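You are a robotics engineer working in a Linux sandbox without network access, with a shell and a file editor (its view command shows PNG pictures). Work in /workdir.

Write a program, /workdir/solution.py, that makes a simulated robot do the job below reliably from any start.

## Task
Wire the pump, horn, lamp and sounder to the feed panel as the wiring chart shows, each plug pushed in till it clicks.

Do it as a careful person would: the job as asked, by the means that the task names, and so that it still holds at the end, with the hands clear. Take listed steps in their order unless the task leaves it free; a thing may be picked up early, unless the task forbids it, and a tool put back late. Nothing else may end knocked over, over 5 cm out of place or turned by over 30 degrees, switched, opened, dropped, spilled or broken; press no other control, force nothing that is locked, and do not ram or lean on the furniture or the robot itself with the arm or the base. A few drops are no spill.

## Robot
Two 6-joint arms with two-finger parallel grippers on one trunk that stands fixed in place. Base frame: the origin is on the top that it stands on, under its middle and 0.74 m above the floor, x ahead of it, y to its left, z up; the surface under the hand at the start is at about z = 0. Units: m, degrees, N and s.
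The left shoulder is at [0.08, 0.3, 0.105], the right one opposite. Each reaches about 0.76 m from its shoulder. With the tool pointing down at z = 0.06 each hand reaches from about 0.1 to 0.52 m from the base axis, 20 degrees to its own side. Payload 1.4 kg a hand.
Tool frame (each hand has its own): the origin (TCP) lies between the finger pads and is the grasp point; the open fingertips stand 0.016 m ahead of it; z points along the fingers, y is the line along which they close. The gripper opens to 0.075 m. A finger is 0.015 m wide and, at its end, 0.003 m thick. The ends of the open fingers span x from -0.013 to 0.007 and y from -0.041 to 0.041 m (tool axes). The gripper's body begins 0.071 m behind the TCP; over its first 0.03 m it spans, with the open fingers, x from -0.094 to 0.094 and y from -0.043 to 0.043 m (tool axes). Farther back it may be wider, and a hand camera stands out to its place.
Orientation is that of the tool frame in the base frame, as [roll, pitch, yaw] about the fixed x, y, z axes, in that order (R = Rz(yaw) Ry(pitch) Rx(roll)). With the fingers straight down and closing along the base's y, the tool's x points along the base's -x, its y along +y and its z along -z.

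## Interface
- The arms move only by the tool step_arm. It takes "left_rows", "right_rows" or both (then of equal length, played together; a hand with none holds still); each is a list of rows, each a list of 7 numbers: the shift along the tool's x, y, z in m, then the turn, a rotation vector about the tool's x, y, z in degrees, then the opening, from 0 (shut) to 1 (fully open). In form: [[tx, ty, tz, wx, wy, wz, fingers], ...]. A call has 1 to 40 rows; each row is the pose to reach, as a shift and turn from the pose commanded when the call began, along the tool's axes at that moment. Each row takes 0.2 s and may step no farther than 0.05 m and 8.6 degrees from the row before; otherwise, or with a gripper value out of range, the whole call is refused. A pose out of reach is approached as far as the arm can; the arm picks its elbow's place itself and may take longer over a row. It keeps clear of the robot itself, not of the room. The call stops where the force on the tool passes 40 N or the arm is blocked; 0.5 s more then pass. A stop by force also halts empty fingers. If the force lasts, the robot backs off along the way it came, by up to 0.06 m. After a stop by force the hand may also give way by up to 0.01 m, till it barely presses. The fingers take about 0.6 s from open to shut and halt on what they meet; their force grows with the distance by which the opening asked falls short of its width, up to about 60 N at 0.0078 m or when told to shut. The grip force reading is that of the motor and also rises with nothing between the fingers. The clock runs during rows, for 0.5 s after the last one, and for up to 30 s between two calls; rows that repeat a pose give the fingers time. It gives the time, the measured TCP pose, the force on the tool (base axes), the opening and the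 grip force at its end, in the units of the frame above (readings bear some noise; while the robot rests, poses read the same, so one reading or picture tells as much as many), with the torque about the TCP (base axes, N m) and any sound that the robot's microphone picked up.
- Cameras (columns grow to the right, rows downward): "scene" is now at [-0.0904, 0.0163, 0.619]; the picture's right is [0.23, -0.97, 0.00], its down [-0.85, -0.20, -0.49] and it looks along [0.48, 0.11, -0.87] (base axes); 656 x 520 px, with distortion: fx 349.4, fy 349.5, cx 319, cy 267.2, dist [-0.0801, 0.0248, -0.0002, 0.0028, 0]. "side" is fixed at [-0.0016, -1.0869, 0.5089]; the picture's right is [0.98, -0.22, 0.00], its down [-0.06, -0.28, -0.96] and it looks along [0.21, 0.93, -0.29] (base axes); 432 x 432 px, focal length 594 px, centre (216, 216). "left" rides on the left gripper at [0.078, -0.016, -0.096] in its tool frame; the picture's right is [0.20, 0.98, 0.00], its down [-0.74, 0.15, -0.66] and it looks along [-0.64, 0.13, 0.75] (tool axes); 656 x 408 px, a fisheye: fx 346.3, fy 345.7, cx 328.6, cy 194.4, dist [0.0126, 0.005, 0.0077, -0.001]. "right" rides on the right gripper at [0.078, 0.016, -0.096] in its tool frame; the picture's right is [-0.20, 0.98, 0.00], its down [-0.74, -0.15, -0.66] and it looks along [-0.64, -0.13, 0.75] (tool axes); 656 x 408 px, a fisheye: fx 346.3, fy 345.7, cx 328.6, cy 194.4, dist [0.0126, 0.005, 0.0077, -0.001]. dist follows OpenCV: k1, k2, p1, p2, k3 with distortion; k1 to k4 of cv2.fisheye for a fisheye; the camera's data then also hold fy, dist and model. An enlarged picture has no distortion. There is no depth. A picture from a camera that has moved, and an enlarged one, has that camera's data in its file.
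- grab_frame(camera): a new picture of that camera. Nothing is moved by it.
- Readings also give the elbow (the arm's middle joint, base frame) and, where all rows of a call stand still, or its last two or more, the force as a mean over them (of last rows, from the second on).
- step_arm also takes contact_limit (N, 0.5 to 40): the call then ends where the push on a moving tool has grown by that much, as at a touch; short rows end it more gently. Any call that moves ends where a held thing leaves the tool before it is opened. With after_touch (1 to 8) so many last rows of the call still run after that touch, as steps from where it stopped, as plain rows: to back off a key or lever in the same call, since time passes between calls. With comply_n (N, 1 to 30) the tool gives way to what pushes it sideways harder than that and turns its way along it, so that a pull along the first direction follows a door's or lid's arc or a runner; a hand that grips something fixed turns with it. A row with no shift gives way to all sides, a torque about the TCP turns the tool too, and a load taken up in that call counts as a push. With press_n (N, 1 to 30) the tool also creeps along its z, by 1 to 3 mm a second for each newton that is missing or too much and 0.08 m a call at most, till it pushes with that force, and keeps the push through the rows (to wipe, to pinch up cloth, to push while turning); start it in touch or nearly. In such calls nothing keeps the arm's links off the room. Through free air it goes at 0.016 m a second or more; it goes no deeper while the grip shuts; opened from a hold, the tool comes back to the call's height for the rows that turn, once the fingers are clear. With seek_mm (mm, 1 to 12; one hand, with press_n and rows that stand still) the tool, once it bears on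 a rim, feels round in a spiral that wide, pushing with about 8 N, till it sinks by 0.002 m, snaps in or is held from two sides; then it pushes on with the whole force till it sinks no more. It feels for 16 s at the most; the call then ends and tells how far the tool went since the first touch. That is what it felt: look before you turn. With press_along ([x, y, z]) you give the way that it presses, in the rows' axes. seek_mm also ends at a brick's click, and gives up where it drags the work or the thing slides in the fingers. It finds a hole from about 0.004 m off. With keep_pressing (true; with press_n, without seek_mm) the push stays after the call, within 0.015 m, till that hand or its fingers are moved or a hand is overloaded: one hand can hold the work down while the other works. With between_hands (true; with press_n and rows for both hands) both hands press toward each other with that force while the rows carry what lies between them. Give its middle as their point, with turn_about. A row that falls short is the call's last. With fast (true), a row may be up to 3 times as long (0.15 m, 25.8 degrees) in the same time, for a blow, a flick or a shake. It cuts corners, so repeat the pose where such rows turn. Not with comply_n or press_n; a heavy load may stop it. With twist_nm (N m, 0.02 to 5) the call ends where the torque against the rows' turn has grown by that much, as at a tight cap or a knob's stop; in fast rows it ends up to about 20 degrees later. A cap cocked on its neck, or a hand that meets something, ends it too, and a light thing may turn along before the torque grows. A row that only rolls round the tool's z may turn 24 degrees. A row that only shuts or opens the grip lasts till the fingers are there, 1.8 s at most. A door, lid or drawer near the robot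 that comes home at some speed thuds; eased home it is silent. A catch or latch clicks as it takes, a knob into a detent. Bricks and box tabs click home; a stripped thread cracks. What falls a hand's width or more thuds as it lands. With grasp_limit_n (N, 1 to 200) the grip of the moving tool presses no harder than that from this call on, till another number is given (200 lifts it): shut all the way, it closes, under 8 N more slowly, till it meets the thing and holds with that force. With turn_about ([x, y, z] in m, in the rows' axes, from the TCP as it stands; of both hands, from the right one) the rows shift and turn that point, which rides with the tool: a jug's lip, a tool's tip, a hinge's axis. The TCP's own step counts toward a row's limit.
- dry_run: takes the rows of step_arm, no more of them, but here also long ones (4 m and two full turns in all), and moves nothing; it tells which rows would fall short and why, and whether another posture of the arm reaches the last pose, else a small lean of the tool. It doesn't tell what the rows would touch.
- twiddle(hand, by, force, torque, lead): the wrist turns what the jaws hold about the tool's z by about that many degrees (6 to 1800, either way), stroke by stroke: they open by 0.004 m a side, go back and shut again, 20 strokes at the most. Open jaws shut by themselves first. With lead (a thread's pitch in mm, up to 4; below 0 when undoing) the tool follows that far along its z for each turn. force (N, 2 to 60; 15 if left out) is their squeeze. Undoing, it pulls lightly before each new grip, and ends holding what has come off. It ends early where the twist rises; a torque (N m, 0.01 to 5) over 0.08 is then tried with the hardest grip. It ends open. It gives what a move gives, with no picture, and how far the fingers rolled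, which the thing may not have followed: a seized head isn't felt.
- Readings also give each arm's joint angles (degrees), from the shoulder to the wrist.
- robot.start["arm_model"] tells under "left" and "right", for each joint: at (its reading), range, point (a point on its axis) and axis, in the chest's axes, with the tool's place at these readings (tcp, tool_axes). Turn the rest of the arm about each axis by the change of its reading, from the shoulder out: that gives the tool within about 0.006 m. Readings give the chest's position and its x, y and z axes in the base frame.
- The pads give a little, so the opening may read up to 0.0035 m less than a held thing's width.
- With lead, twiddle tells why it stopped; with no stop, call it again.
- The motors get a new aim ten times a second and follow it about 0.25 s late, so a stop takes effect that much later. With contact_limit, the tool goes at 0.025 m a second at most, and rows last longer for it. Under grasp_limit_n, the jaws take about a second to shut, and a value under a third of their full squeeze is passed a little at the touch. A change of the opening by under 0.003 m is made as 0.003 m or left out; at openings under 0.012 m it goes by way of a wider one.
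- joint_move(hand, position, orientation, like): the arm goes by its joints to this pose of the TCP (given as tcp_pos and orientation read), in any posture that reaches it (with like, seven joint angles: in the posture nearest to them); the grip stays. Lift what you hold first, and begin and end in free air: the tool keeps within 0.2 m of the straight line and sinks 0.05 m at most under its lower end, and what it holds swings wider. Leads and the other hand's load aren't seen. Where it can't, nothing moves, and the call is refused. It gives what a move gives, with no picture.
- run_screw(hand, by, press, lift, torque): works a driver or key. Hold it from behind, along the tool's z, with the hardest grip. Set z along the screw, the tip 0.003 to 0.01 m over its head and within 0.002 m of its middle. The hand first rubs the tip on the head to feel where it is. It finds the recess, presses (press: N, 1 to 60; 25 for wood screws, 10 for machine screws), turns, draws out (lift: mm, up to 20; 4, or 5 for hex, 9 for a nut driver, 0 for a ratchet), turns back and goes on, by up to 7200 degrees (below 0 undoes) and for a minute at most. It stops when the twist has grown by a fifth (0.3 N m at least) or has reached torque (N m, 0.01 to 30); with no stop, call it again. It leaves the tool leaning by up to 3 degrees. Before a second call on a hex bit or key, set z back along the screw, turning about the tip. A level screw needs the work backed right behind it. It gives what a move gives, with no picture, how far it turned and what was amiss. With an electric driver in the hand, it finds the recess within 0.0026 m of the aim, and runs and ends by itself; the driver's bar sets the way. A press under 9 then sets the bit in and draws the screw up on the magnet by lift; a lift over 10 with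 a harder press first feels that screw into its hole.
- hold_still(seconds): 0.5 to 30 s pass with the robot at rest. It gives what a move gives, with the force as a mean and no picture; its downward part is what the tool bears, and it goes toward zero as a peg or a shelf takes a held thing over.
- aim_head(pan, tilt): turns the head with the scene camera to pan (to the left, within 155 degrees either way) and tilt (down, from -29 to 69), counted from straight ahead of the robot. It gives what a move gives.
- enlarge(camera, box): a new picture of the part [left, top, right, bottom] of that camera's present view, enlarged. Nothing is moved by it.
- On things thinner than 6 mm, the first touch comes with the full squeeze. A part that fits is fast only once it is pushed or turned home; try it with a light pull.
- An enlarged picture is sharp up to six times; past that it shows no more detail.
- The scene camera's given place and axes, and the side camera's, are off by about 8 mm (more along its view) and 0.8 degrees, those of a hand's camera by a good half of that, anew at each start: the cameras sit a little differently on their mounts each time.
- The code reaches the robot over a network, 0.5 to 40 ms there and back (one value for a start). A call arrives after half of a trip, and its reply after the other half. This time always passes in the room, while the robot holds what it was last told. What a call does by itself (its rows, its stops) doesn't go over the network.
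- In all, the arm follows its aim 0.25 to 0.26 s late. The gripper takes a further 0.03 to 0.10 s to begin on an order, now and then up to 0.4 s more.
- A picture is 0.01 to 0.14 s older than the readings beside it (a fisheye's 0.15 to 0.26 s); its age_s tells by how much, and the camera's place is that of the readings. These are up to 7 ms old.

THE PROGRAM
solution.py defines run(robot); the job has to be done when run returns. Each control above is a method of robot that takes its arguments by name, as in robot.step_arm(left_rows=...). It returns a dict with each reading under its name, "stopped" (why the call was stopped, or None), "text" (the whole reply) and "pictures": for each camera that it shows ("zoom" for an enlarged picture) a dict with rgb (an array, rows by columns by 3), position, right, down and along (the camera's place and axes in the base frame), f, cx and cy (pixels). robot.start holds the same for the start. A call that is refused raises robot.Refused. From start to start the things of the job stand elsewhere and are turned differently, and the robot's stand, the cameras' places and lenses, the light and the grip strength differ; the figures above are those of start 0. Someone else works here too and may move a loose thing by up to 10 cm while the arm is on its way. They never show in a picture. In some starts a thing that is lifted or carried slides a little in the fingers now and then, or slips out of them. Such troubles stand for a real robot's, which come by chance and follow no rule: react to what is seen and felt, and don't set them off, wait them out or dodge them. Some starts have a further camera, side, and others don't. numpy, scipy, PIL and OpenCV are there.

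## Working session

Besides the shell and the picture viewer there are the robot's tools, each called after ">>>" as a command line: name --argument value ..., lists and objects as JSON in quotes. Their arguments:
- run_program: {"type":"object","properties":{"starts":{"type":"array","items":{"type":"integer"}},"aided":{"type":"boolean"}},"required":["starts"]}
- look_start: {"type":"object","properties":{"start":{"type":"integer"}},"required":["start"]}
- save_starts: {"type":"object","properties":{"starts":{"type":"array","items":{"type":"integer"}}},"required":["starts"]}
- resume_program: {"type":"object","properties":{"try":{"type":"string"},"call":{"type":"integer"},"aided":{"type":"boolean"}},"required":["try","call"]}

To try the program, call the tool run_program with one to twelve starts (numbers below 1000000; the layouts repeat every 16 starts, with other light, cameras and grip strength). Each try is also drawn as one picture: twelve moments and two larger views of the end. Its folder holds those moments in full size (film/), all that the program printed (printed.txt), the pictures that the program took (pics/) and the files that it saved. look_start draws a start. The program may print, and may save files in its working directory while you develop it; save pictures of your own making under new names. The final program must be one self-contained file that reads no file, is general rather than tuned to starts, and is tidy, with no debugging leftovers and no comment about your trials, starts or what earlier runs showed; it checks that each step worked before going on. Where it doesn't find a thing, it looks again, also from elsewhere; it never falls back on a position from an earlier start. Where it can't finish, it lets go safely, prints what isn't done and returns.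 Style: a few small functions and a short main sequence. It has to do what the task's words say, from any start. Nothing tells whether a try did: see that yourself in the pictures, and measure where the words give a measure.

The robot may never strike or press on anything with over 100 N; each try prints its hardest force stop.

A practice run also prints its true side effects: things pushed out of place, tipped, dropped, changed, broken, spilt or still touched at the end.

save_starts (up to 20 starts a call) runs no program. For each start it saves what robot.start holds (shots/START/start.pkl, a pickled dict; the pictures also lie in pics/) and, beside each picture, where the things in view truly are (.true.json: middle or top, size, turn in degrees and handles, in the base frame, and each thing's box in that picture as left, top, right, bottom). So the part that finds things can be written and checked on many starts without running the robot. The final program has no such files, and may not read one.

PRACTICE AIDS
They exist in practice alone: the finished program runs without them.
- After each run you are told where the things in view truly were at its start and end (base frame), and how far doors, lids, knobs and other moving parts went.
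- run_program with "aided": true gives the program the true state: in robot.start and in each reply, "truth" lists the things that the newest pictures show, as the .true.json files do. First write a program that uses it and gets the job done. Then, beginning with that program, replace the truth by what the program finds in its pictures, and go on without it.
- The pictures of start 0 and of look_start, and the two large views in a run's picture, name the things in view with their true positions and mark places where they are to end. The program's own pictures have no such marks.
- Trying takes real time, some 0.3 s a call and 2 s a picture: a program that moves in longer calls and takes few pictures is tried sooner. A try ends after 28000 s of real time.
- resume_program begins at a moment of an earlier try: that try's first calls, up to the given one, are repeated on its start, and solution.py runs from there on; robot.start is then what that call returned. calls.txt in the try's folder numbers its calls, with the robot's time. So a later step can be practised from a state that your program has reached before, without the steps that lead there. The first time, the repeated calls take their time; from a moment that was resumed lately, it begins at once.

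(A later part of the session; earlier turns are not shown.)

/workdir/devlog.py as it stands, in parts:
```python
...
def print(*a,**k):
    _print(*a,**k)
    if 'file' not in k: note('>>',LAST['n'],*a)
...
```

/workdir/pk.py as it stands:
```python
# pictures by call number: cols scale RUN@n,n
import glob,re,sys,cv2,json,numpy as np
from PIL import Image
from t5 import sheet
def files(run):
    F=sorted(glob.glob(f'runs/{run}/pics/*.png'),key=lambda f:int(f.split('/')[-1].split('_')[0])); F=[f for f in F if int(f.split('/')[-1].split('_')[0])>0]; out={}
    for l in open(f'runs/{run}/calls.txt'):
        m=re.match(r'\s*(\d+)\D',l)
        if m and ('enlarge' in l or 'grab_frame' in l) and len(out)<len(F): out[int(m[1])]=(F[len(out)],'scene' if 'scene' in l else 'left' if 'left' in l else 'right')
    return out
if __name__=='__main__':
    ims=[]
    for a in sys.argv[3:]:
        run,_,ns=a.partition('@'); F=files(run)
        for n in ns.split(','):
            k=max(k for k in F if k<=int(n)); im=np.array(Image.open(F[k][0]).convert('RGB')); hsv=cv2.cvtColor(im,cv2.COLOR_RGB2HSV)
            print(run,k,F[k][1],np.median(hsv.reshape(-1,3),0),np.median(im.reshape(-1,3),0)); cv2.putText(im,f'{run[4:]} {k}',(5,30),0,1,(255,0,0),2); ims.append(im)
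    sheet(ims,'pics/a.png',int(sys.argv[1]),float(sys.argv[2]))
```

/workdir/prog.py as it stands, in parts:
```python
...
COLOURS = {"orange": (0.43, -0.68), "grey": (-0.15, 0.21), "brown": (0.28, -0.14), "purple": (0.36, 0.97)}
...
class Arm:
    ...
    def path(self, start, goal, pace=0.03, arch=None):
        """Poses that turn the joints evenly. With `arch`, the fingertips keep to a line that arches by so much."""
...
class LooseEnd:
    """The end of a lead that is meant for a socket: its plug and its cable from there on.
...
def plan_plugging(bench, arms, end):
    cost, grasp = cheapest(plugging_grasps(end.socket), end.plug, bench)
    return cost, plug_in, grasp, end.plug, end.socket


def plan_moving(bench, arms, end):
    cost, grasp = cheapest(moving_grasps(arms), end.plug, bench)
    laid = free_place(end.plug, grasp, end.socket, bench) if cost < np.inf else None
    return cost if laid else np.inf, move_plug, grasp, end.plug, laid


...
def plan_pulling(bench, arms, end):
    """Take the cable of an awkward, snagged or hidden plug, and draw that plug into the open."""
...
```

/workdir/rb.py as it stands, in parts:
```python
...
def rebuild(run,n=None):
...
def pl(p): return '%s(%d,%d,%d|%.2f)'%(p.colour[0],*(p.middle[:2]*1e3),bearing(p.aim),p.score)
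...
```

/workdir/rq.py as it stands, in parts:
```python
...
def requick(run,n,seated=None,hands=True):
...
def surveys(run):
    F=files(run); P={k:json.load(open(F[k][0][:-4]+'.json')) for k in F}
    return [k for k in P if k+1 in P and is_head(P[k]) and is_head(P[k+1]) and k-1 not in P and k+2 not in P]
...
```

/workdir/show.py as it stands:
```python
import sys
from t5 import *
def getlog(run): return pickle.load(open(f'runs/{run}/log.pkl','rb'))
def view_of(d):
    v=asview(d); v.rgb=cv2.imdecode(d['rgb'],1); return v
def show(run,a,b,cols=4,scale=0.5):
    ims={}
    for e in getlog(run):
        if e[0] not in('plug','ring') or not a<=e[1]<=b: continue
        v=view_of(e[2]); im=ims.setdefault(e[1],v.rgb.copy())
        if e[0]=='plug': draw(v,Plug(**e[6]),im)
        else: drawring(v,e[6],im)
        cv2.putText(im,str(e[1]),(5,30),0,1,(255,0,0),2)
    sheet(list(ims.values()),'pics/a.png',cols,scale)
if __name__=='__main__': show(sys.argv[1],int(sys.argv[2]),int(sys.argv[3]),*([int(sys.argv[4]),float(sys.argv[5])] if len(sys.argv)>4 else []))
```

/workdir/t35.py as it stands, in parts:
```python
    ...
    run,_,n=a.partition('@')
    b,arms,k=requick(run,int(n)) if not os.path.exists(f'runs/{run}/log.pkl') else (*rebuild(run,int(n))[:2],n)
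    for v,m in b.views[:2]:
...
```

View /workdir/pics/a.png

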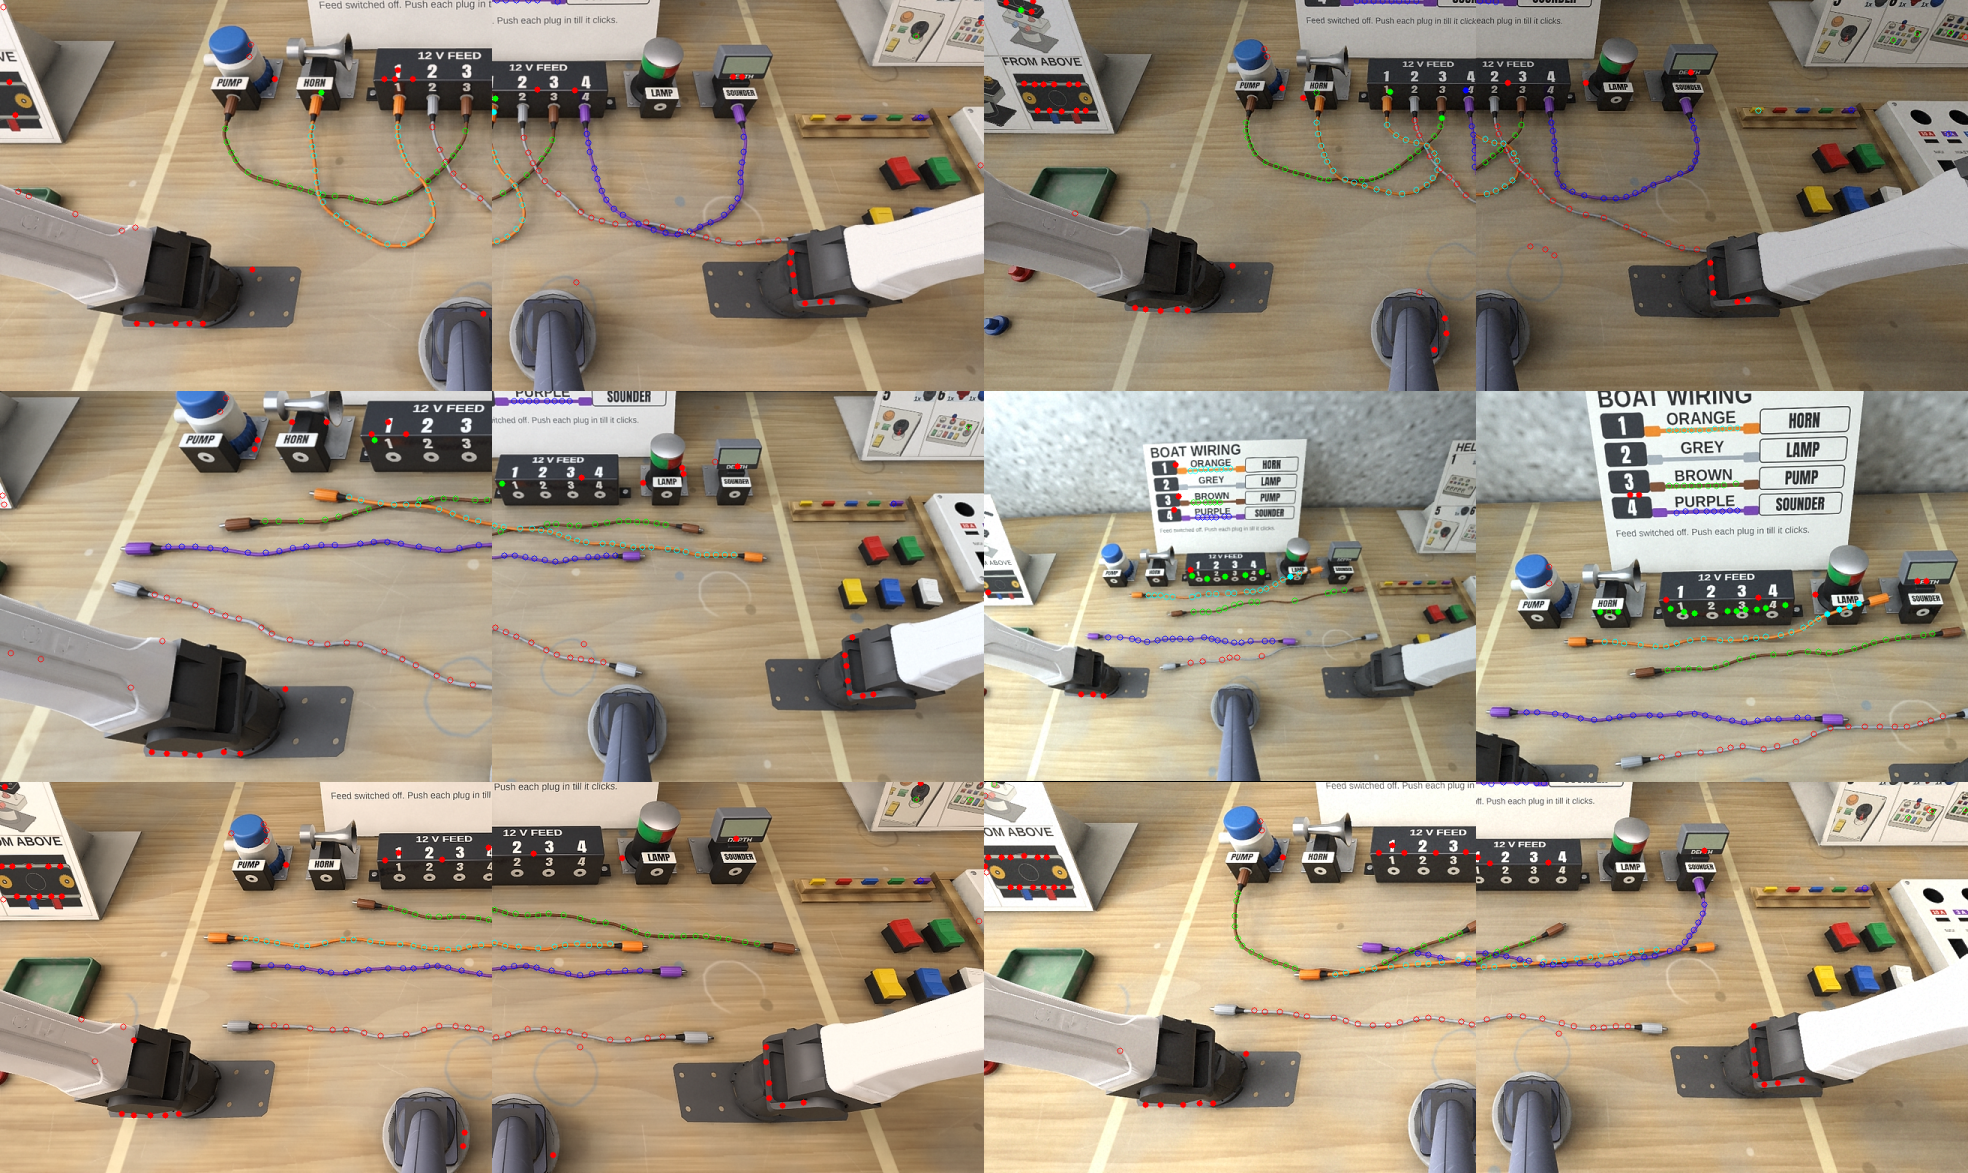

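```bash
cd /workdir && cat > t36.py <<'EOF'
# dead ends: for every recorded survey, which loose ends have no plan at all?
from rq import *
import os,glob
def each(run):
    if os.path.exists(f'runs/{run}/log.pkl'):
        for n in [e[1] for e in getlog(run) if e[0]=='bench']: yield (*rebuild(run,n)[:2],n)
    else:
        for n in surveys(run): yield requick(run,n)
for run in sys.argv[1:]:
    try:
        for b,arms,n in each(run):
            left=sum(not s.seated for s in b.sockets)
            if left>4: continue
            for s,p in itertools.chain(*map(b.pairs,COLOURS)):
                e=LooseEnd(b,s,p)
                if p and (plan_plugging(b,arms,e)[0]<np.inf or plan_moving(b,arms,e)[0]<np.inf): continue
                if plan_pulling(b,arms,e)[0]<np.inf: print(run,n,left,s.colour,s.name,p and pl(p),'pull',flush=True); continue
                print(run,n,left,s.colour,s.name,p and pl(p),'RESORT' if plan_pulling(b,arms,LooseEnd(b,s,None))[0]<np.inf else 'DEAD',flush=True)
    except Exception as x: print(run,'ERR',repr(x),flush=True)
EOF
awk 'length>120' solution.py; rm -rf src_v7; cp -r src src_v7; cp prog.py /tmp/prog_v7.py
nohup nice python3 t36.py $(ls runs | grep -E '^0(30|29|28|26)_') > t36.out 2>&1 &
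sleep 1
```

```text
(no output)
```

>>> run_program --starts '[112,113,114,115,116,117,118,119,120,121,122,123]' --aided false

```text
start 112: the program ran to its end; ended at 1148 s after 901 calls; force stops 0; side effects: none; picture: runs/031_start112/film.png
truly, at the start (base frame, m): orange lead middle [0.323, 0.043, 0.003]; orange plug middle [0.355, 0.285, 0.008], turned -8.0 degrees; orange plug middle [0.291, -0.2, 0.008], turned 173.0 degrees; grey lead middle [0.177, 0.077, 0.003]; grey plug middle [0.183, 0.322, 0.008], turned -2.0 degrees; grey plug middle [0.17, -0.168, 0.008], turned 179.0 degrees; brown lead middle [0.391, 0.05, 0.003]; brown plug middle [0.398, 0.294, 0.008], turned -2.0 degrees; brown plug middle [0.385, -0.195, 0.008], turned 179.0 degrees; purple lead middle [0.234, 0.084, 0.003]; purple plug middle [0.234, 0.329, 0.008], turned 0.0 degrees; purple plug middle [0.234, -0.16, 0.008], turned -180.0 degrees; yellow fuse middle [0.41, -0.315, 0.022], turned -90.0 degrees; red fuse middle [0.41, -0.355, 0.022], turned -90.0 degrees; blue fuse middle [0.41, -0.395, 0.022], turned -90.0 degrees; fuse rack middle [0.41, -0.395, 0.011], turned 0.0 degrees
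truly, at the end (base frame, m): orange lead middle [0.297, 0.213, 0.013]; orange plug middle [0.41, 0.31, 0.034], turned -91.0 degrees; orange plug middle [0.41, 0.192, 0.034], turned -92.0 degrees; grey lead middle [0.291, 0.03, 0.015]; grey plug middle [0.41, 0.144, 0.034], turned 92.0 degrees; grey plug middle [0.41, -0.07, 0.034], turned 79.0 degrees; brown lead middle [0.314, 0.266, 0.02]; brown plug middle [0.41, 0.43, 0.034], turned -90.0 degrees; brown plug middle [0.41, 0.096, 0.034], turned -90.0 degrees; purple lead middle [0.293, -0.068, 0.015]; purple plug middle [0.41, 0.048, 0.034], turned 91.0 degrees; purple plug middle [0.41, -0.19, 0.034], turned 89.0 degrees; new blue valve middle [0.055, 0.71, 0.013], turned -90.0 degrees; new red valve middle [0.125, 0.71, 0.013], turned -90.0 degrees; deck wash pump middle [0.172, 0.88, 0.065], turned -90.0 degrees; green scrap tray middle [0.245, 0.69, 0.013], turned -90.0 degrees
All plugs are seated.

start 113: the program ran to its end; ended at 1174 s after 866 calls; force stops 0; side effects: none; picture: runs/031_start113/film.png
truly, at the start (base frame, m): orange lead middle [0.293, 0.152, 0.004]; orange plug middle [0.343, 0.392, 0.007], turned -9.0 degrees; orange plug middle [0.251, -0.089, 0.007], turned 169.0 degrees; grey lead middle [0.151, 0.036, 0.003]; grey plug middle [0.138, 0.281, 0.008], turned 3.0 degrees; grey plug middle [0.166, -0.208, 0.008], turned -177.0 degrees; brown lead middle [0.34, 0.069, 0.003]; brown plug middle [0.347, 0.314, 0.008], turned -2.0 degrees; brown plug middle [0.333, -0.176, 0.008], turned -3.0 degrees; purple lead middle [0.317, 0.162, 0.009]; purple plug middle [0.294, 0.405, 0.007], turned 179.0 degrees; purple plug middle [0.32, -0.08, 0.007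], turned -9.0 degrees; yellow fuse middle [0.36, -0.365, 0.022], turned -90.0 degrees; red fuse middle [0.36, -0.405, 0.022], turned -90.0 degrees; blue fuse middle [0.36, -0.445, 0.022], turned -90.0 degrees; fuse rack middle [0.36, -0.445, 0.011], turned 0.0 degrees
truly, at the end (base frame, m): orange lead middle [0.237, 0.178, 0.016]; orange plug middle [0.36, 0.259, 0.034], turned -90.0 degrees; orange plug middle [0.36, 0.142, 0.034], turned -90.0 degrees; grey lead middle [0.239, -0.016, 0.017]; grey plug middle [0.36, 0.094, 0.034], turned 90.0 degrees; grey plug middle [0.36, -0.12, 0.034], turned -86.0 degrees; brown lead middle [0.267, 0.211, 0.011]; brown plug middle [0.36, 0.38, 0.034], turned -90.0 degrees; brown plug middle [0.36, 0.046, 0.034], turned -90.0 degrees; purple lead middle [0.243, -0.117, 0.015]; purple plug middle [0.36, -0.002, 0.034], turned 90.0 degrees; purple plug middle [0.36, -0.24, 0.034], turned 90.0 degrees; new red valve middle [0.075, 0.66, 0.013], turned -90.0 degrees; green scrap tray middle [0.195, 0.64, 0.013], turned -90.0 degrees; white rocker switch middle [0.19, -0.515, 0.017], turned -98.0 degrees; blue rocker switch middle [0.19, -0.457, 0.017], turned -94.0 degrees
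All plugs are seated.

start 114: the program ran to its end; ended at 1239 s after 988 calls; force stops 0; side effects: none; picture: runs/031_start114/film.png
truly, at the start (base frame, m): orange lead middle [0.319, -0.112, 0.005]; orange plug middle [0.408, 0.113, 0.007], turned -29.0 degrees; orange plug middle [0.26, -0.35, 0.007], turned 162.0 degrees; grey lead middle [0.182, -0.028, 0.003]; grey plug middle [0.176, 0.217, 0.008], turned 1.0 degrees; grey plug middle [0.188, -0.273, 0.008], turned -178.0 degrees; brown lead middle [0.357, -0.033, 0.003]; brown plug middle [0.364, 0.211, 0.008], turned -8.0 degrees; brown plug middle [0.351, -0.277, 0.008], turned 176.0 degrees; purple lead middle [0.3, 0.111, 0.003]; purple plug middle [0.358, 0.349, 0.008], turned -14.0 degrees; purple plug middle [0.243, -0.127, 0.008], turned 166.0 degrees; yellow fuse middle [0.41, -0.415, 0.022], turned -90.0 degrees; red fuse middle [0.41, -0.455, 0.022], turned -90.0 degrees; blue fuse middle [0.41, -0.495, 0.022], turned -90.0 degrees; fuse rack middle [0.41, -0.495, 0.011], turned 0.0 degrees
truly, at the end (base frame, m): orange lead middle [0.292, 0.117, 0.014]; orange plug middle [0.41, 0.21, 0.034], turned -90.0 degrees; orange plug middle [0.41, 0.092, 0.034], turned -84.0 degrees; grey lead middle [0.289, -0.07, 0.018]; grey plug middle [0.41, 0.044, 0.034], turned -91.0 degrees; grey plug middle [0.41, -0.17, 0.034], turned -89.0 degrees; brown lead middle [0.313, 0.166, 0.017]; brown plug middle [0.41, 0.33, 0.034], turned 100.0 degrees; brown plug middle [0.41, -0.004, 0.034], turned 86.0 degrees; purple lead middle [0.293, -0.167, 0.014]; purple plug middle [0.41, -0.052, 0.034], turned 91.0 degrees; purple plug middle [0.41, -0.29, 0.034], turned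 89.0 degrees; new blue valve middle [0.055, 0.61, 0.013], turned -90.0 degrees; green scrap tray middle [0.245, 0.59, 0.013], turned -90.0 degrees; white rocker switch middle [0.24, -0.565, 0.017], turned -98.0 degrees; blue rocker switch middle [0.24, -0.507, 0.017], turned -94.0 degrees
Starting afresh: a pose is out of the left arm's reach.
Starting afresh: the fingers do not hold the grey lead as they should.
All plugs are seated.

start 115: the program ran to its end; ended at 898 s after 736 calls; force stops 0; side effects: none; picture: runs/031_start115/film.png
truly, at the start (base frame, m): orange lead middle [0.29, -0.145, 0.004]; orange plug middle [0.25, 0.089, 0.007], turned 24.0 degrees; orange plug middle [0.261, -0.385, 0.007], turned 168.0 degrees; grey lead middle [0.188, -0.131, 0.003]; grey plug middle [0.219, 0.112, 0.008], turned -7.0 degrees; grey plug middle [0.157, -0.374, 0.008], turned 173.0 degrees; brown lead middle [0.36, 0.059, 0.003]; brown plug middle [0.358, 0.303, 0.008], turned 0.0 degrees; brown plug middle [0.362, -0.186, 0.008], turned -180.0 degrees; purple lead middle [0.244, -0.063, 0.004]; purple plug middle [0.229, 0.182, 0.007], turned 3.0 degrees; purple plug middle [0.264, -0.307, 0.007], turned -176.0 degrees; yellow fuse middle [0.41, -0.465, 0.022], turned -90.0 degrees; red fuse middle [0.41, -0.505, 0.022], turned -90.0 degrees; blue fuse middle [0.41, -0.545, 0.022], turned -90.0 degrees; fuse rack middle [0.41, -0.545, 0.011], turned 0.0 degrees
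truly, at the end (base frame, m): orange lead middle [0.289, 0.119, 0.016]; orange plug middle [0.41, 0.16, 0.034], turned -91.0 degrees; orange plug middle [0.41, 0.042, 0.034], turned -89.0 degrees; grey lead middle [0.289, -0.111, 0.016]; grey plug middle [0.41, -0.006, 0.034], turned 92.0 degrees; grey plug middle [0.41, -0.22, 0.034], turned 81.0 degrees; brown lead middle [0.316, 0.118, 0.014]; brown plug middle [0.41, 0.28, 0.034], turned -90.0 degrees; brown plug middle [0.41, -0.054, 0.034], turned -88.0 degrees; purple lead middle [0.294, -0.217, 0.015]; purple plug middle [0.41, -0.102, 0.034], turned -91.0 degrees; purple plug middle [0.41, -0.34, 0.034], turned -90.0 degrees; deck wash pump middle [0.172, 0.73, 0.065], turned -90.0 degrees; new blue valve middle [0.055, 0.56, 0.013], turned -90.0 degrees; white rocker switch middle [0.24, -0.615, 0.017], turned -98.0 degrees; blue rocker switch middle [0.24, -0.557, 0.017], turned -94.0 degrees
All plugs are seated.

start 116: the program ran to its end; ended at 1083 s after 817 calls; force stops 0; side effects: none; picture: runs/031_start116/film.png
truly, at the start (base frame, m): orange lead middle [0.226, -0.04, 0.007]; orange plug middle [0.226, 0.202, 0.007], turned 166.0 degrees; orange plug middle [0.256, -0.282, 0.007], turned 6.0 degrees; grey lead middle [0.135, 0.068, 0.003]; grey plug middle [0.151, 0.313, 0.008], turned -4.0 degrees; grey plug middle [0.12, -0.176, 0.008], turned 176.0 degrees; brown lead middle [0.308, 0.053, 0.004]; brown plug middle [0.249, 0.289, 0.007], turned 22.0 degrees; brown plug middle [0.331, -0.189, 0.007], turned -178.0 degrees; purple lead middle [0.261, 0.102, 0.003]; purple plug middle [0.323, 0.338, 0.008], turned 173.0 degrees; purple plug middle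 [0.192, -0.133, 0.008], turned -14.0 degrees; yellow fuse middle [0.36, -0.415, 0.022], turned -90.0 degrees; red fuse middle [0.36, -0.455, 0.022], turned -90.0 degrees; blue fuse middle [0.36, -0.495, 0.022], turned -90.0 degrees; fuse rack middle [0.36, -0.495, 0.011], turned 0.0 degrees
truly, at the end (base frame, m): orange lead middle [0.232, 0.136, 0.018]; orange plug middle [0.36, 0.21, 0.034], turned 91.0 degrees; orange plug middle [0.36, 0.092, 0.034], turned 91.0 degrees; grey lead middle [0.239, -0.064, 0.016]; grey plug middle [0.36, 0.044, 0.034], turned 92.0 degrees; grey plug middle [0.36, -0.17, 0.034], turned -63.0 degrees; brown lead middle [0.267, 0.159, 0.014]; brown plug middle [0.36, 0.33, 0.034], turned -90.0 degrees; brown plug middle [0.36, -0.004, 0.034], turned -88.0 degrees; purple lead middle [0.243, -0.162, 0.014]; purple plug middle [0.36, -0.052, 0.034], turned 90.0 degrees; purple plug middle [0.36, -0.29, 0.034], turned 87.0 degrees; deck wash pump middle [0.122, 0.78, 0.065], turned -90.0 degrees; new blue valve middle [0.005, 0.61, 0.013], turned -90.0 degrees; new red valve middle [0.075, 0.61, 0.013], turned -90.0 degrees; white rocker switch middle [0.19, -0.565, 0.017], turned -98.0 degrees
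All plugs are seated.

start 117: the program ran to its end; ended at 1131 s after 899 calls; force stops 0; side effects: none; picture: runs/031_start117/film.png
truly, at the start (base frame, m): orange lead middle [0.275, -0.101, 0.003]; orange plug middle [0.289, 0.143, 0.008], turned -3.0 degrees; orange plug middle [0.262, -0.346, 0.008], turned 177.0 degrees; grey lead middle [0.217, 0.054, 0.003]; grey plug middle [0.236, 0.298, 0.008], turned -4.0 degrees; grey plug middle [0.199, -0.19, 0.008], turned 176.0 degrees; brown lead middle [0.348, -0.091, 0.003]; brown plug middle [0.369, 0.152, 0.008], turned -5.0 degrees; brown plug middle [0.327, -0.335, 0.008], turned 175.0 degrees; purple lead middle [0.383, 0.065, 0.003]; purple plug middle [0.401, 0.309, 0.008], turned -4.0 degrees; purple plug middle [0.367, -0.18, 0.008], turned 176.0 degrees; yellow fuse middle [0.41, -0.465, 0.022], turned -90.0 degrees; red fuse middle [0.41, -0.505, 0.022], turned -90.0 degrees; blue fuse middle [0.41, -0.545, 0.022], turned -90.0 degrees; fuse rack middle [0.41, -0.545, 0.011], turned 0.0 degrees
truly, at the end (base frame, m): orange lead middle [0.285, 0.11, 0.014]; orange plug middle [0.41, 0.16, 0.034], turned 92.0 degrees; orange plug middle [0.41, 0.042, 0.034], turned 90.0 degrees; grey lead middle [0.29, -0.11, 0.015]; grey plug middle [0.41, -0.006, 0.034], turned -101.0 degrees; grey plug middle [0.41, -0.22, 0.034], turned -88.0 degrees; brown lead middle [0.314, 0.113, 0.017]; brown plug middle [0.41, 0.28, 0.034], turned -92.0 degrees; brown plug middle [0.41, -0.054, 0.034], turned -89.0 degrees; purple lead middle [0.295, -0.21, 0.015]; purple plug middle [0.41, -0.102, 0.034], turned -90.0 degrees; purple plug middle [0.41, -0.34, 0.034], turned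 -89.0 degrees; deck wash pump middle [0.172, 0.73, 0.065], turned -90.0 degrees; new blue valve middle [0.055, 0.56, 0.013], turned -90.0 degrees; white rocker switch middle [0.24, -0.615, 0.017], turned -98.0 degrees; blue rocker switch middle [0.24, -0.557, 0.017], turned -94.0 degrees
Starting afresh: the fingers do not hold the orange lead as they should.
All plugs are seated.

start 118: the program ran to its end; ended at 1135 s after 769 calls; force stops 0; side effects: none; picture: runs/031_start118/film.png
truly, at the start (base frame, m): orange lead middle [0.303, -0.098, 0.004]; orange plug middle [0.323, 0.146, 0.007], turned 177.0 degrees; orange plug middle [0.273, -0.341, 0.007], turned -5.0 degrees; grey lead middle [0.215, 0.1, 0.003]; grey plug middle [0.253, 0.342, 0.008], turned -9.0 degrees; grey plug middle [0.178, -0.142, 0.008], turned 171.0 degrees; brown lead middle [0.33, -0.017, 0.003]; brown plug middle [0.313, 0.227, 0.008], turned -177.0 degrees; brown plug middle [0.349, -0.261, 0.008], turned 2.0 degrees; purple lead middle [0.152, 0.019, 0.003]; purple plug middle [0.165, 0.263, 0.008], turned -3.0 degrees; purple plug middle [0.14, -0.226, 0.008], turned 177.0 degrees; yellow fuse middle [0.36, -0.415, 0.022], turned -90.0 degrees; red fuse middle [0.36, -0.455, 0.022], turned -90.0 degrees; blue fuse middle [0.36, -0.495, 0.022], turned -90.0 degrees; fuse rack middle [0.36, -0.495, 0.011], turned 0.0 degrees
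truly, at the end (base frame, m): orange lead middle [0.24, 0.168, 0.014]; orange plug middle [0.36, 0.21, 0.034], turned 91.0 degrees; orange plug middle [0.36, 0.092, 0.034], turned 92.0 degrees; grey lead middle [0.241, -0.057, 0.014]; grey plug middle [0.36, 0.044, 0.034], turned -93.0 degrees; grey plug middle [0.36, -0.17, 0.034], turned -85.0 degrees; brown lead middle [0.266, 0.165, 0.013]; brown plug middle [0.36, 0.33, 0.034], turned -90.0 degrees; brown plug middle [0.36, -0.004, 0.034], turned -83.0 degrees; purple lead middle [0.243, -0.169, 0.015]; purple plug middle [0.36, -0.052, 0.034], turned 91.0 degrees; purple plug middle [0.36, -0.29, 0.034], turned 87.0 degrees; deck wash pump middle [0.122, 0.78, 0.065], turned -90.0 degrees; new blue valve middle [0.005, 0.61, 0.013], turned -90.0 degrees; new red valve middle [0.075, 0.61, 0.013], turned -90.0 degrees; white rocker switch middle [0.19, -0.565, 0.017], turned -98.0 degrees
Starting afresh: the purple plug has slid in the fingers.
All plugs are seated.

start 119: the program ran to its end; ended at 889 s after 708 calls; force stops 0; side effects: none; picture: runs/031_start119/film.png
truly, at the start (base frame, m): orange lead middle [0.335, 0.022, 0.003]; orange plug middle [0.342, 0.267, 0.008], turned -1.0 degrees; orange plug middle [0.33, -0.223, 0.008], turned -2.0 degrees; grey lead middle [0.128, 0.025, 0.003]; grey plug middle [0.129, 0.27, 0.008], turned 0.0 degrees; grey plug middle [0.127, -0.22, 0.008], turned 180.0 degrees; brown lead middle [0.275, -0.013, 0.003]; brown plug middle [0.291, 0.231, 0.008], turned -4.0 degrees; brown plug middle [0.258, -0.257, 0.008], turned 176.0 degrees; purple lead middle [0.283, 0.124, 0.004]; purple plug middle [0.278, 0.368, 0.007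], turned -1.0 degrees; purple plug middle [0.339, -0.11, 0.007], turned -155.0 degrees; yellow fuse middle [0.36, -0.415, 0.022], turned -90.0 degrees; red fuse middle [0.36, -0.455, 0.022], turned -90.0 degrees; blue fuse middle [0.36, -0.495, 0.022], turned -90.0 degrees; fuse rack middle [0.36, -0.495, 0.011], turned 0.0 degrees
truly, at the end (base frame, m): orange lead middle [0.236, 0.132, 0.015]; orange plug middle [0.36, 0.21, 0.034], turned -91.0 degrees; orange plug middle [0.36, 0.092, 0.034], turned -89.0 degrees; grey lead middle [0.239, -0.063, 0.015]; grey plug middle [0.36, 0.044, 0.034], turned 92.0 degrees; grey plug middle [0.36, -0.17, 0.034], turned 80.0 degrees; brown lead middle [0.273, 0.142, 0.024]; brown plug middle [0.36, 0.33, 0.034], turned -90.0 degrees; brown plug middle [0.36, -0.004, 0.034], turned -87.0 degrees; purple lead middle [0.271, -0.129, 0.015]; purple plug middle [0.36, -0.052, 0.034], turned -91.0 degrees; purple plug middle [0.36, -0.29, 0.034], turned -89.0 degrees; new blue valve middle [0.005, 0.61, 0.013], turned -90.0 degrees; deck wash pump middle [0.122, 0.78, 0.065], turned -90.0 degrees; new red valve middle [0.075, 0.61, 0.013], turned -90.0 degrees; white rocker switch middle [0.19, -0.565, 0.017], turned -98.0 degrees
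All plugs are seated.

start 120: the program ran to its end; ended at 1202 s after 858 calls; force stops 0; side effects: none; picture: runs/031_start120/film.png
truly, at the start (base frame, m): orange lead middle [0.249, -0.018, 0.005]; orange plug middle [0.299, 0.22, 0.007], turned -7.0 degrees; orange plug middle [0.195, -0.256, 0.007], turned 170.0 degrees; grey lead middle [0.12, -0.098, 0.003]; grey plug middle [0.113, 0.147, 0.008], turned 2.0 degrees; grey plug middle [0.128, -0.343, 0.008], turned -178.0 degrees; brown lead middle [0.261, 0.055, 0.007]; brown plug middle [0.251, 0.298, 0.007], turned -173.0 degrees; brown plug middle [0.261, -0.188, 0.007], turned 1.0 degrees; purple lead middle [0.226, 0.148, 0.005]; purple plug middle [0.293, -0.087, 0.008], turned 32.0 degrees; yellow fuse middle [0.31, -0.415, 0.022], turned -90.0 degrees; red fuse middle [0.31, -0.455, 0.022], turned -90.0 degrees; blue fuse middle [0.31, -0.495, 0.022], turned -90.0 degrees; fuse rack middle [0.31, -0.495, 0.011], turned 0.0 degrees; green fuse middle [0.31, -0.535, 0.022], turned -90.0 degrees
truly, at the end (base frame, m): orange lead middle [0.188, 0.132, 0.017]; orange plug middle [0.31, 0.21, 0.034], turned -91.0 degrees; orange plug middle [0.31, 0.092, 0.034], turned -92.0 degrees; grey lead middle [0.196, -0.041, 0.018]; grey plug middle [0.31, 0.044, 0.034], turned -98.0 degrees; grey plug middle [0.31, -0.17, 0.034], turned -90.0 degrees; brown lead middle [0.213, 0.159, 0.017]; brown plug middle [0.31, 0.33, 0.034], turned 90.0 degrees; brown plug middle [0.31, -0.004, 0.034], turned 89.0 degrees; purple lead middle [0.24, -0.116, 0.022]; purple plug middle [0.31, -0.052, 0.034], turned -91.0 degrees; purple plug middle [0.31, -0.289, 0.034], turned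 -91.0 degrees; deck wash pump middle [0.072, 0.78, 0.065], turned -90.0 degrees; new red valve middle [0.025, 0.61, 0.013], turned -90.0 degrees; new blue valve middle [-0.045, 0.61, 0.013], turned -90.0 degrees; green scrap tray middle [0.145, 0.59, 0.013], turned -90.0 degrees
All plugs are seated.

start 121: the program ran to its end; ended at 2075 s after 1135 calls; force stops 0; side effects: none; picture: runs/031_start121/film.png
truly, at the start (base frame, m): orange lead middle [0.231, -0.131, 0.003]; orange plug middle [0.221, 0.113, 0.008], turned 2.0 degrees; orange plug middle [0.241, -0.376, 0.008], turned -178.0 degrees; grey lead middle [0.148, -0.087, 0.003]; grey plug middle [0.166, 0.157, 0.008], turned -4.0 degrees; grey plug middle [0.131, -0.331, 0.008], turned 176.0 degrees; brown lead middle [0.34, 0.026, 0.003]; brown plug middle [0.344, 0.271, 0.008], turned -1.0 degrees; brown plug middle [0.337, -0.219, 0.008], turned 179.0 degrees; purple lead middle [0.275, -0.029, 0.003]; purple plug middle [0.259, 0.215, 0.008], turned 4.0 degrees; purple plug middle [0.293, -0.273, 0.008], turned -176.0 degrees; yellow fuse middle [0.36, -0.465, 0.022], turned -90.0 degrees; red fuse middle [0.36, -0.505, 0.022], turned -90.0 degrees; blue fuse middle [0.36, -0.545, 0.022], turned -90.0 degrees; fuse rack middle [0.36, -0.545, 0.011], turned 0.0 degrees
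truly, at the end (base frame, m): orange lead middle [0.241, 0.066, 0.015]; orange plug middle [0.36, 0.16, 0.034], turned -118.0 degrees; orange plug middle [0.36, 0.042, 0.034], turned 88.0 degrees; grey lead middle [0.242, -0.099, 0.019]; grey plug middle [0.36, -0.006, 0.034], turned -99.0 degrees; grey plug middle [0.36, -0.22, 0.034], turned -91.0 degrees; brown lead middle [0.264, 0.117, 0.014]; brown plug middle [0.36, 0.28, 0.034], turned -91.0 degrees; brown plug middle [0.36, -0.054, 0.034], turned 88.0 degrees; purple lead middle [0.245, -0.21, 0.014]; purple plug middle [0.36, -0.102, 0.034], turned -90.0 degrees; purple plug middle [0.36, -0.34, 0.034], turned -89.0 degrees; deck wash pump middle [0.122, 0.73, 0.065], turned -90.0 degrees; new blue valve middle [0.005, 0.56, 0.013], turned -90.0 degrees; new red valve middle [0.075, 0.56, 0.013], turned -90.0 degrees; white rocker switch middle [0.19, -0.615, 0.017], turned -98.0 degrees
Starting afresh: a pose is out of the left arm's reach.
Starting afresh: a pose is out of the left arm's reach.
All plugs are seated.

start 122: the program ran to its end; ended at 1265 s after 864 calls; force stops 0; side effects: none; picture: runs/031_start122/film.png
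truly, at the start (base frame, m): orange lead middle [0.294, 0.034, 0.007]; orange plug middle [0.335, 0.276, 0.007], turned -9.0 degrees; orange plug middle [0.263, -0.21, 0.007], turned 173.0 degrees; grey lead middle [0.141, 0.239, 0.003]; grey plug middle [0.204, 0.475, 0.008], turned -15.0 degrees; grey plug middle [0.079, 0.002, 0.008], turned 165.0 degrees; brown lead middle [0.322, 0.133, 0.004]; brown plug middle [0.292, 0.375, 0.007], turned 6.0 degrees; brown plug middle [0.322, -0.11, 0.007], turned 168.0 degrees; purple lead middle [0.261, 0.239, 0.003]; purple plug middle [0.258, 0.483, 0.008], turned 1.0 degrees; purple plug middle [0.265, -0.006, 0.008], turned -179.0 degrees; yellow fuse middle [0.36, -0.315, 0.022], turned -90.0 degrees; red fuse middle [0.36, -0.355, 0.022], turned -90.0 degrees; blue fuse middle [0.36, -0.395, 0.022], turned -90.0 degrees; fuse rack middle [0.36, -0.395, 0.011], turned 0.0 degrees
truly, at the end (base frame, m): orange lead middle [0.233, 0.241, 0.022]; orange plug middle [0.36, 0.31, 0.034], turned -90.0 degrees; orange plug middle [0.36, 0.192, 0.034], turned -90.0 degrees; grey lead middle [0.239, 0.038, 0.016]; grey plug middle [0.36, 0.144, 0.034], turned 90.0 degrees; grey plug middle [0.36, -0.07, 0.034], turned 88.0 degrees; brown lead middle [0.265, 0.264, 0.014]; brown plug middle [0.36, 0.43, 0.034], turned -93.0 degrees; brown plug middle [0.36, 0.096, 0.034], turned -89.0 degrees; purple lead middle [0.243, -0.072, 0.014]; purple plug middle [0.36, 0.048, 0.034], turned 91.0 degrees; purple plug middle [0.36, -0.19, 0.034], turned 87.0 degrees; new blue valve middle [0.005, 0.71, 0.013], turned -90.0 degrees; new red valve middle [0.075, 0.71, 0.013], turned -90.0 degrees; deck wash pump middle [0.122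, 0.88, 0.065], turned -90.0 degrees; green scrap tray middle [0.195, 0.69, 0.013], turned -90.0 degrees
Starting afresh: the brown plug cannot be made out.
Starting afresh: the brown plug cannot be made out.
Starting afresh: the brown plug cannot be made out.
Starting afresh: the brown plug cannot be made out.
All plugs are seated.

start 123: the program ran to its end; ended at 1375 s after 937 calls; force stops 0; side effects: none; picture: runs/031_start123/film.png
truly, at the start (base frame, m): orange lead middle [0.386, -0.003, 0.003]; orange plug middle [0.377, 0.242, 0.008], turned 2.0 degrees; orange plug middle [0.396, -0.248, 0.008], turned -178.0 degrees; grey lead middle [0.205, -0.022, 0.003]; grey plug middle [0.212, 0.221, 0.008], turned 2.0 degrees; grey plug middle [0.232, -0.264, 0.008], turned -166.0 degrees; brown lead middle [0.35, -0.009, 0.003]; brown plug middle [0.344, 0.235, 0.008], turned 1.0 degrees; brown plug middle [0.356, -0.254, 0.008], turned -179.0 degrees; purple lead middle [0.203, -0.1, 0.005]; purple plug middle [0.261, 0.137, 0.007], turned 170.0 degrees; purple plug middle [0.167, -0.34, 0.007], turned 2.0 degrees; yellow fuse middle [0.41, -0.465, 0.022], turned -90.0 degrees; red fuse middle [0.41, -0.505, 0.022], turned -90.0 degrees; blue fuse middle [0.41, -0.545, 0.022], turned -90.0 degrees; fuse rack middle [0.41, -0.545, 0.011], turned 0.0 degrees
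truly, at the end (base frame, m): orange lead middle [0.285, 0.089, 0.016]; orange plug middle [0.41, 0.16, 0.034], turned -91.0 degrees; orange plug middle [0.41, 0.042, 0.034], turned -88.0 degrees; grey lead middle [0.289, -0.116, 0.015]; grey plug middle [0.41, -0.006, 0.034], turned -92.0 degrees; grey plug middle [0.41, -0.22, 0.034], turned -89.0 degrees; brown lead middle [0.315, 0.113, 0.013]; brown plug middle [0.41, 0.28, 0.034], turned -91.0 degrees; brown plug middle [0.41, -0.054, 0.034], turned -85.0 degrees; purple lead middle [0.293, -0.218, 0.015]; purple plug middle [0.41, -0.102, 0.034], turned 90.0 degrees; purple plug middle [0.41, -0.34, 0.034], turned 90.0 degrees; deck wash pump middle [0.172, 0.73, 0.065], turned -90.0 degrees; new blue valve middle [0.055, 0.56, 0.013], turned -90.0 degrees; black pump head middle [0.125, 0.9, 0.02], turned 0.0 degrees; new red valve middle [0.125, 0.56, 0.013], turned -90.0 degrees
Starting afresh: a pose is out of the right arm's reach.
Starting afresh: a pose is out of the right arm's reach.
Starting afresh: a pose is out of the right arm's reach.
Starting afresh: a pose is out of the left arm's reach.
Starting afresh: the purple lead is not where it was seen.
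Starting afresh: a pose is out of the left arm's reach.
All plugs are seated.
```

```bash
cd /workdir && python3 - <<'EOF'
import glob,cv2,numpy as np
ims=[]
for n in range(112,124):
    f=sorted(glob.glob(f'runs/031_start{n}/film/*.png'))[-1]; im=cv2.imread(f); h,w=im.shape[:2]
    im=cv2.resize(im[int(.1*h):int(.72*h),int(.12*w):int(.88*w)],(620,400),interpolation=cv2.INTER_CUBIC); cv2.putText(im,str(n),(5,30),0,1,(0,0,255),2); ims.append(im)
cv2.imwrite('pics/a.png',np.vstack([np.hstack(ims[i:i+3]) for i in range(0,12,3)]))
EOF
pgrep -f t36.py; awk '{print $NF}' t36.out | sort | uniq -c; grep -v "pull$" t36.out | head -40; cmp solution.py runs/031_start112/solution.py && echo same
```

```text
8565
     16 DEAD
      4 RESORT
    128 pull
026_start24 694 1 grey feed 2 g(56,109,75|1.00) RESORT
028_start40 795 3 brown feed 3 None DEAD
028_start41 840 3 orange the device of row 1 None DEAD
028_start41 876 3 orange the device of row 1 None DEAD
028_start41 906 3 grey feed 2 g(411,-395,-97|0.41) RESORT
028_start41 935 3 orange the device of row 1 None DEAD
028_start41 967 3 orange the device of row 1 None DEAD
028_start41 1001 3 orange the device of row 1 None DEAD
028_start41 1098 3 orange the device of row 1 None DEAD
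028_start41 1130 3 orange the device of row 1 None DEAD
028_start41 1159 3 orange the device of row 1 None DEAD
028_start41 1222 3 orange the device of row 1 None DEAD
028_start41 1315 3 orange the device of row 1 None DEAD
028_start41 1540 3 orange the device of row 1 None DEAD
028_start41 1664 3 orange the device of row 1 None DEAD
028_start41 1736 2 orange the device of row 1 None DEAD
028_start41 1795 2 orange the device of row 1 None DEAD
028_start41 1941 2 orange the device of row 1 None DEAD
028_start41 2126 2 grey feed 2 g(414,-390,-82|0.43) RESORT
029_start39 799 1 grey feed 2 g(45,377,142|0.56) RESORT
same
```

View /workdir/pics/a.png

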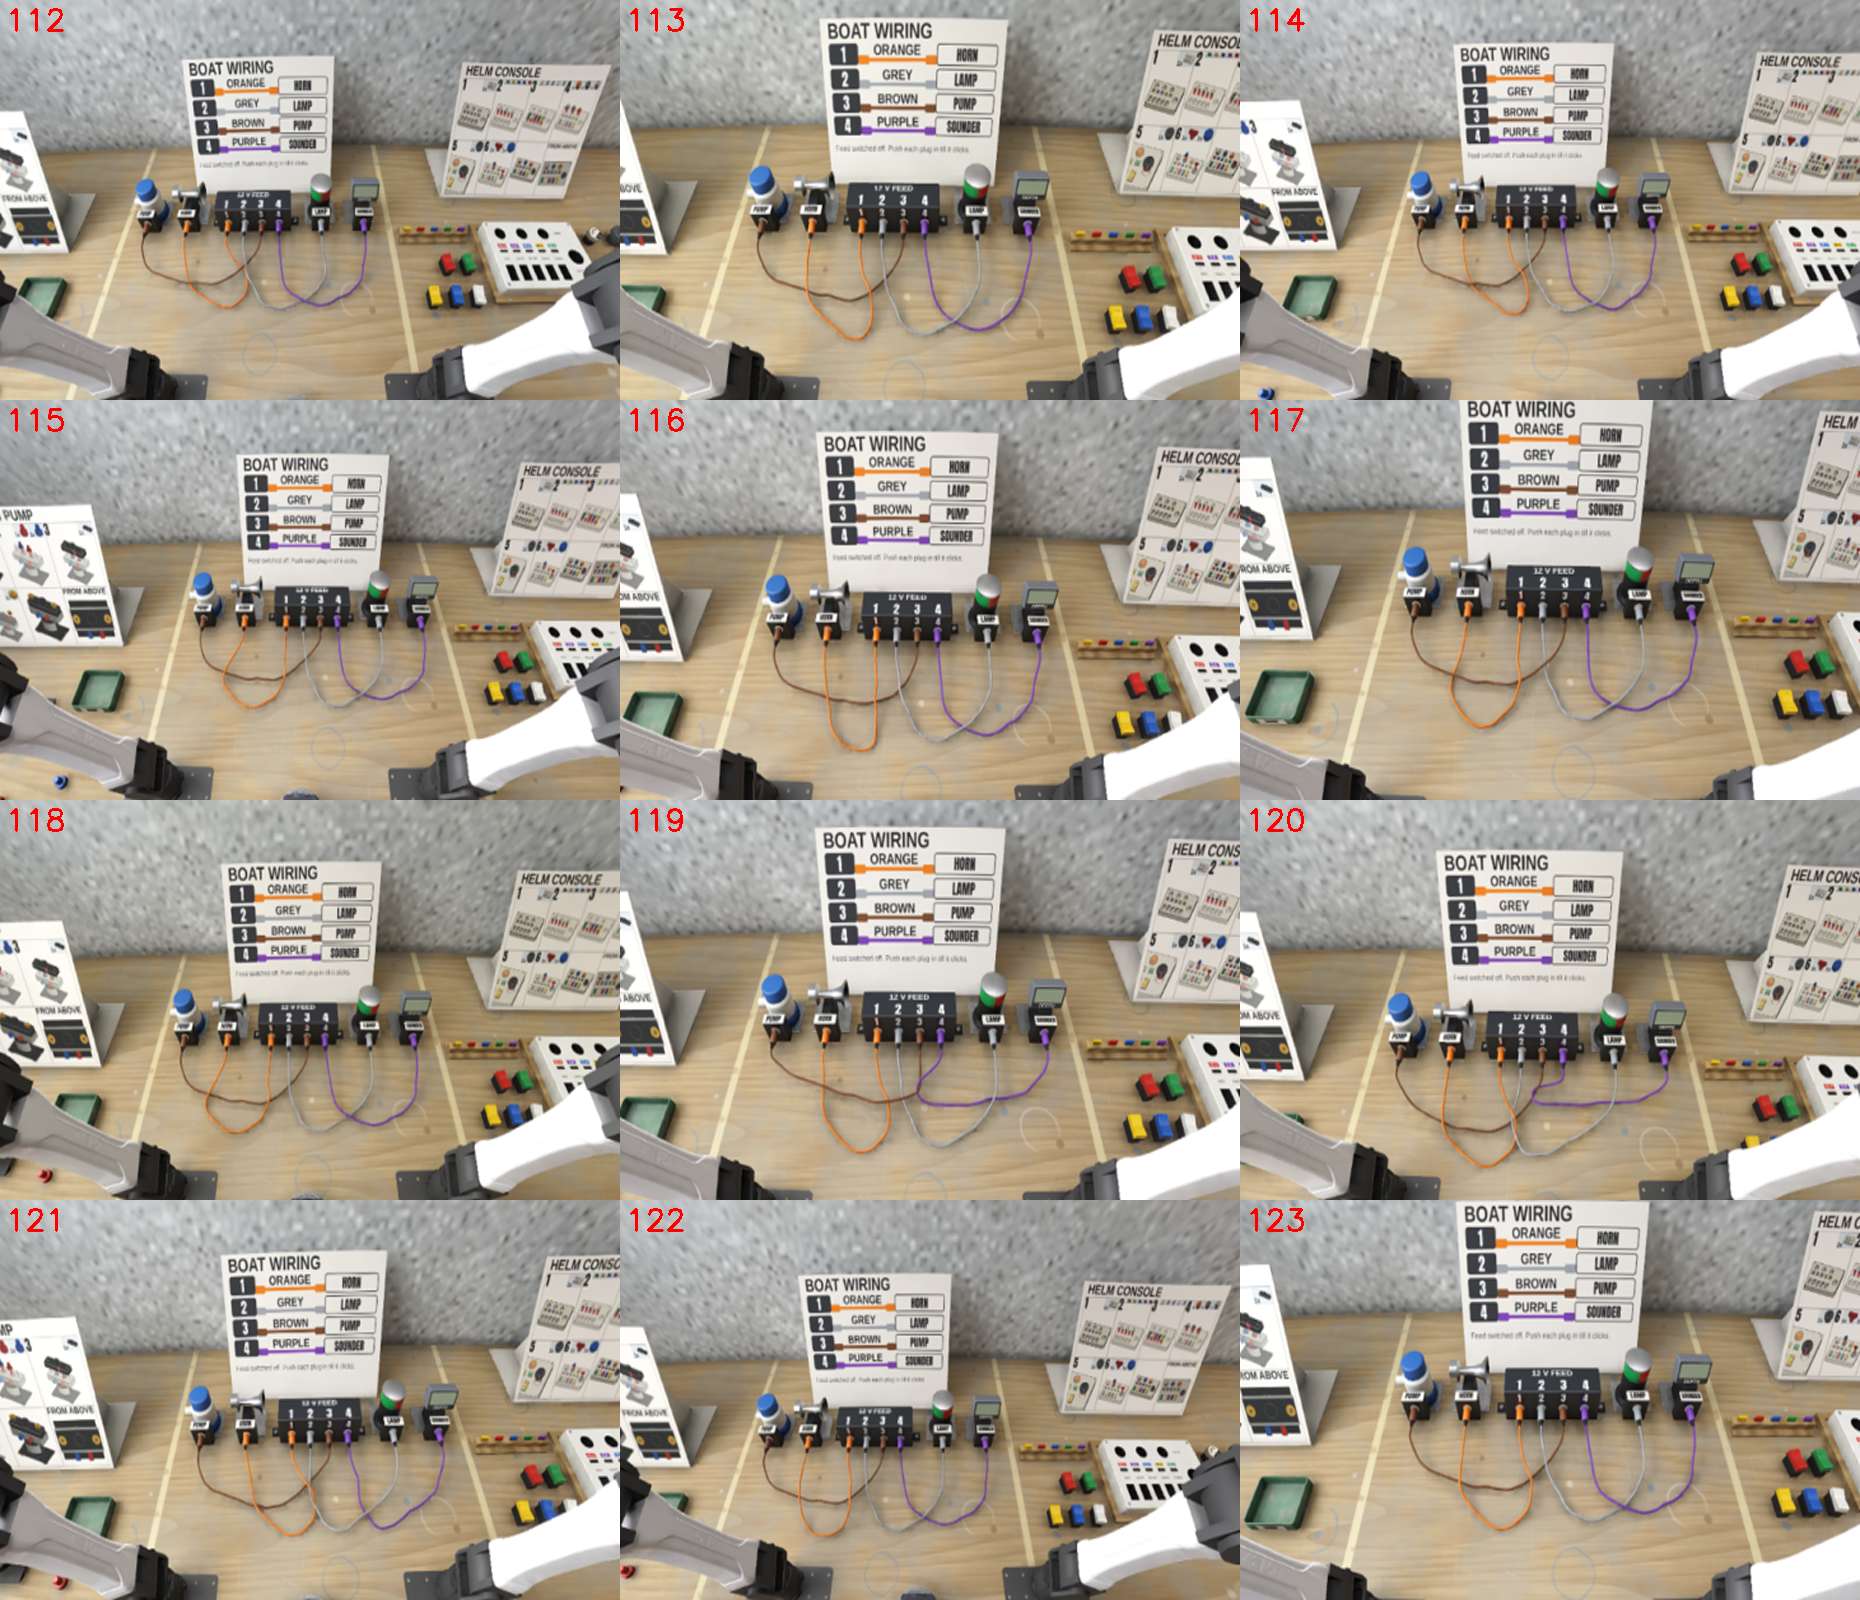

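```bash
cd /workdir && pkill -f t36.py; python3 rb.py 028_start41@840 028_start41@1795 028_start40@795 029_start39@799; grep -n "NOT SHOWN" runs/028_start41/dev.txt runs/028_start40/dev.txt | head
```

```text
028_start41@840 6 ['g(139,133,90|1.00)', 'p(269,62,82|0.93)'] plug_in right (0.0055, 0, 35, 0) g(139,133,90|1.00) -> feed 2 2s
028_start41@1795 6 ['g(139,105,90|1.00)'] plug_in right (0.0055, 0, 35, 0) g(139,105,90|1.00) -> feed 2 1s
028_start40@795 6 ['o(254,52,-22|0.77)', 'g(118,-344,-90|1.00)'] plug_in left (0.0055, 0, 35, 0) o(254,52,-22|0.77) -> feed 1 1s
029_start39@799 6 ['g(45,377,142|0.56)'] pull_cable right (0, 0, 30, 0) g(232,-124,114|0.99) -> g(272,-193,114|0.99) 1s
runs/028_start40/dev.txt:90:  NOT SHOWN feed 1 orange
```

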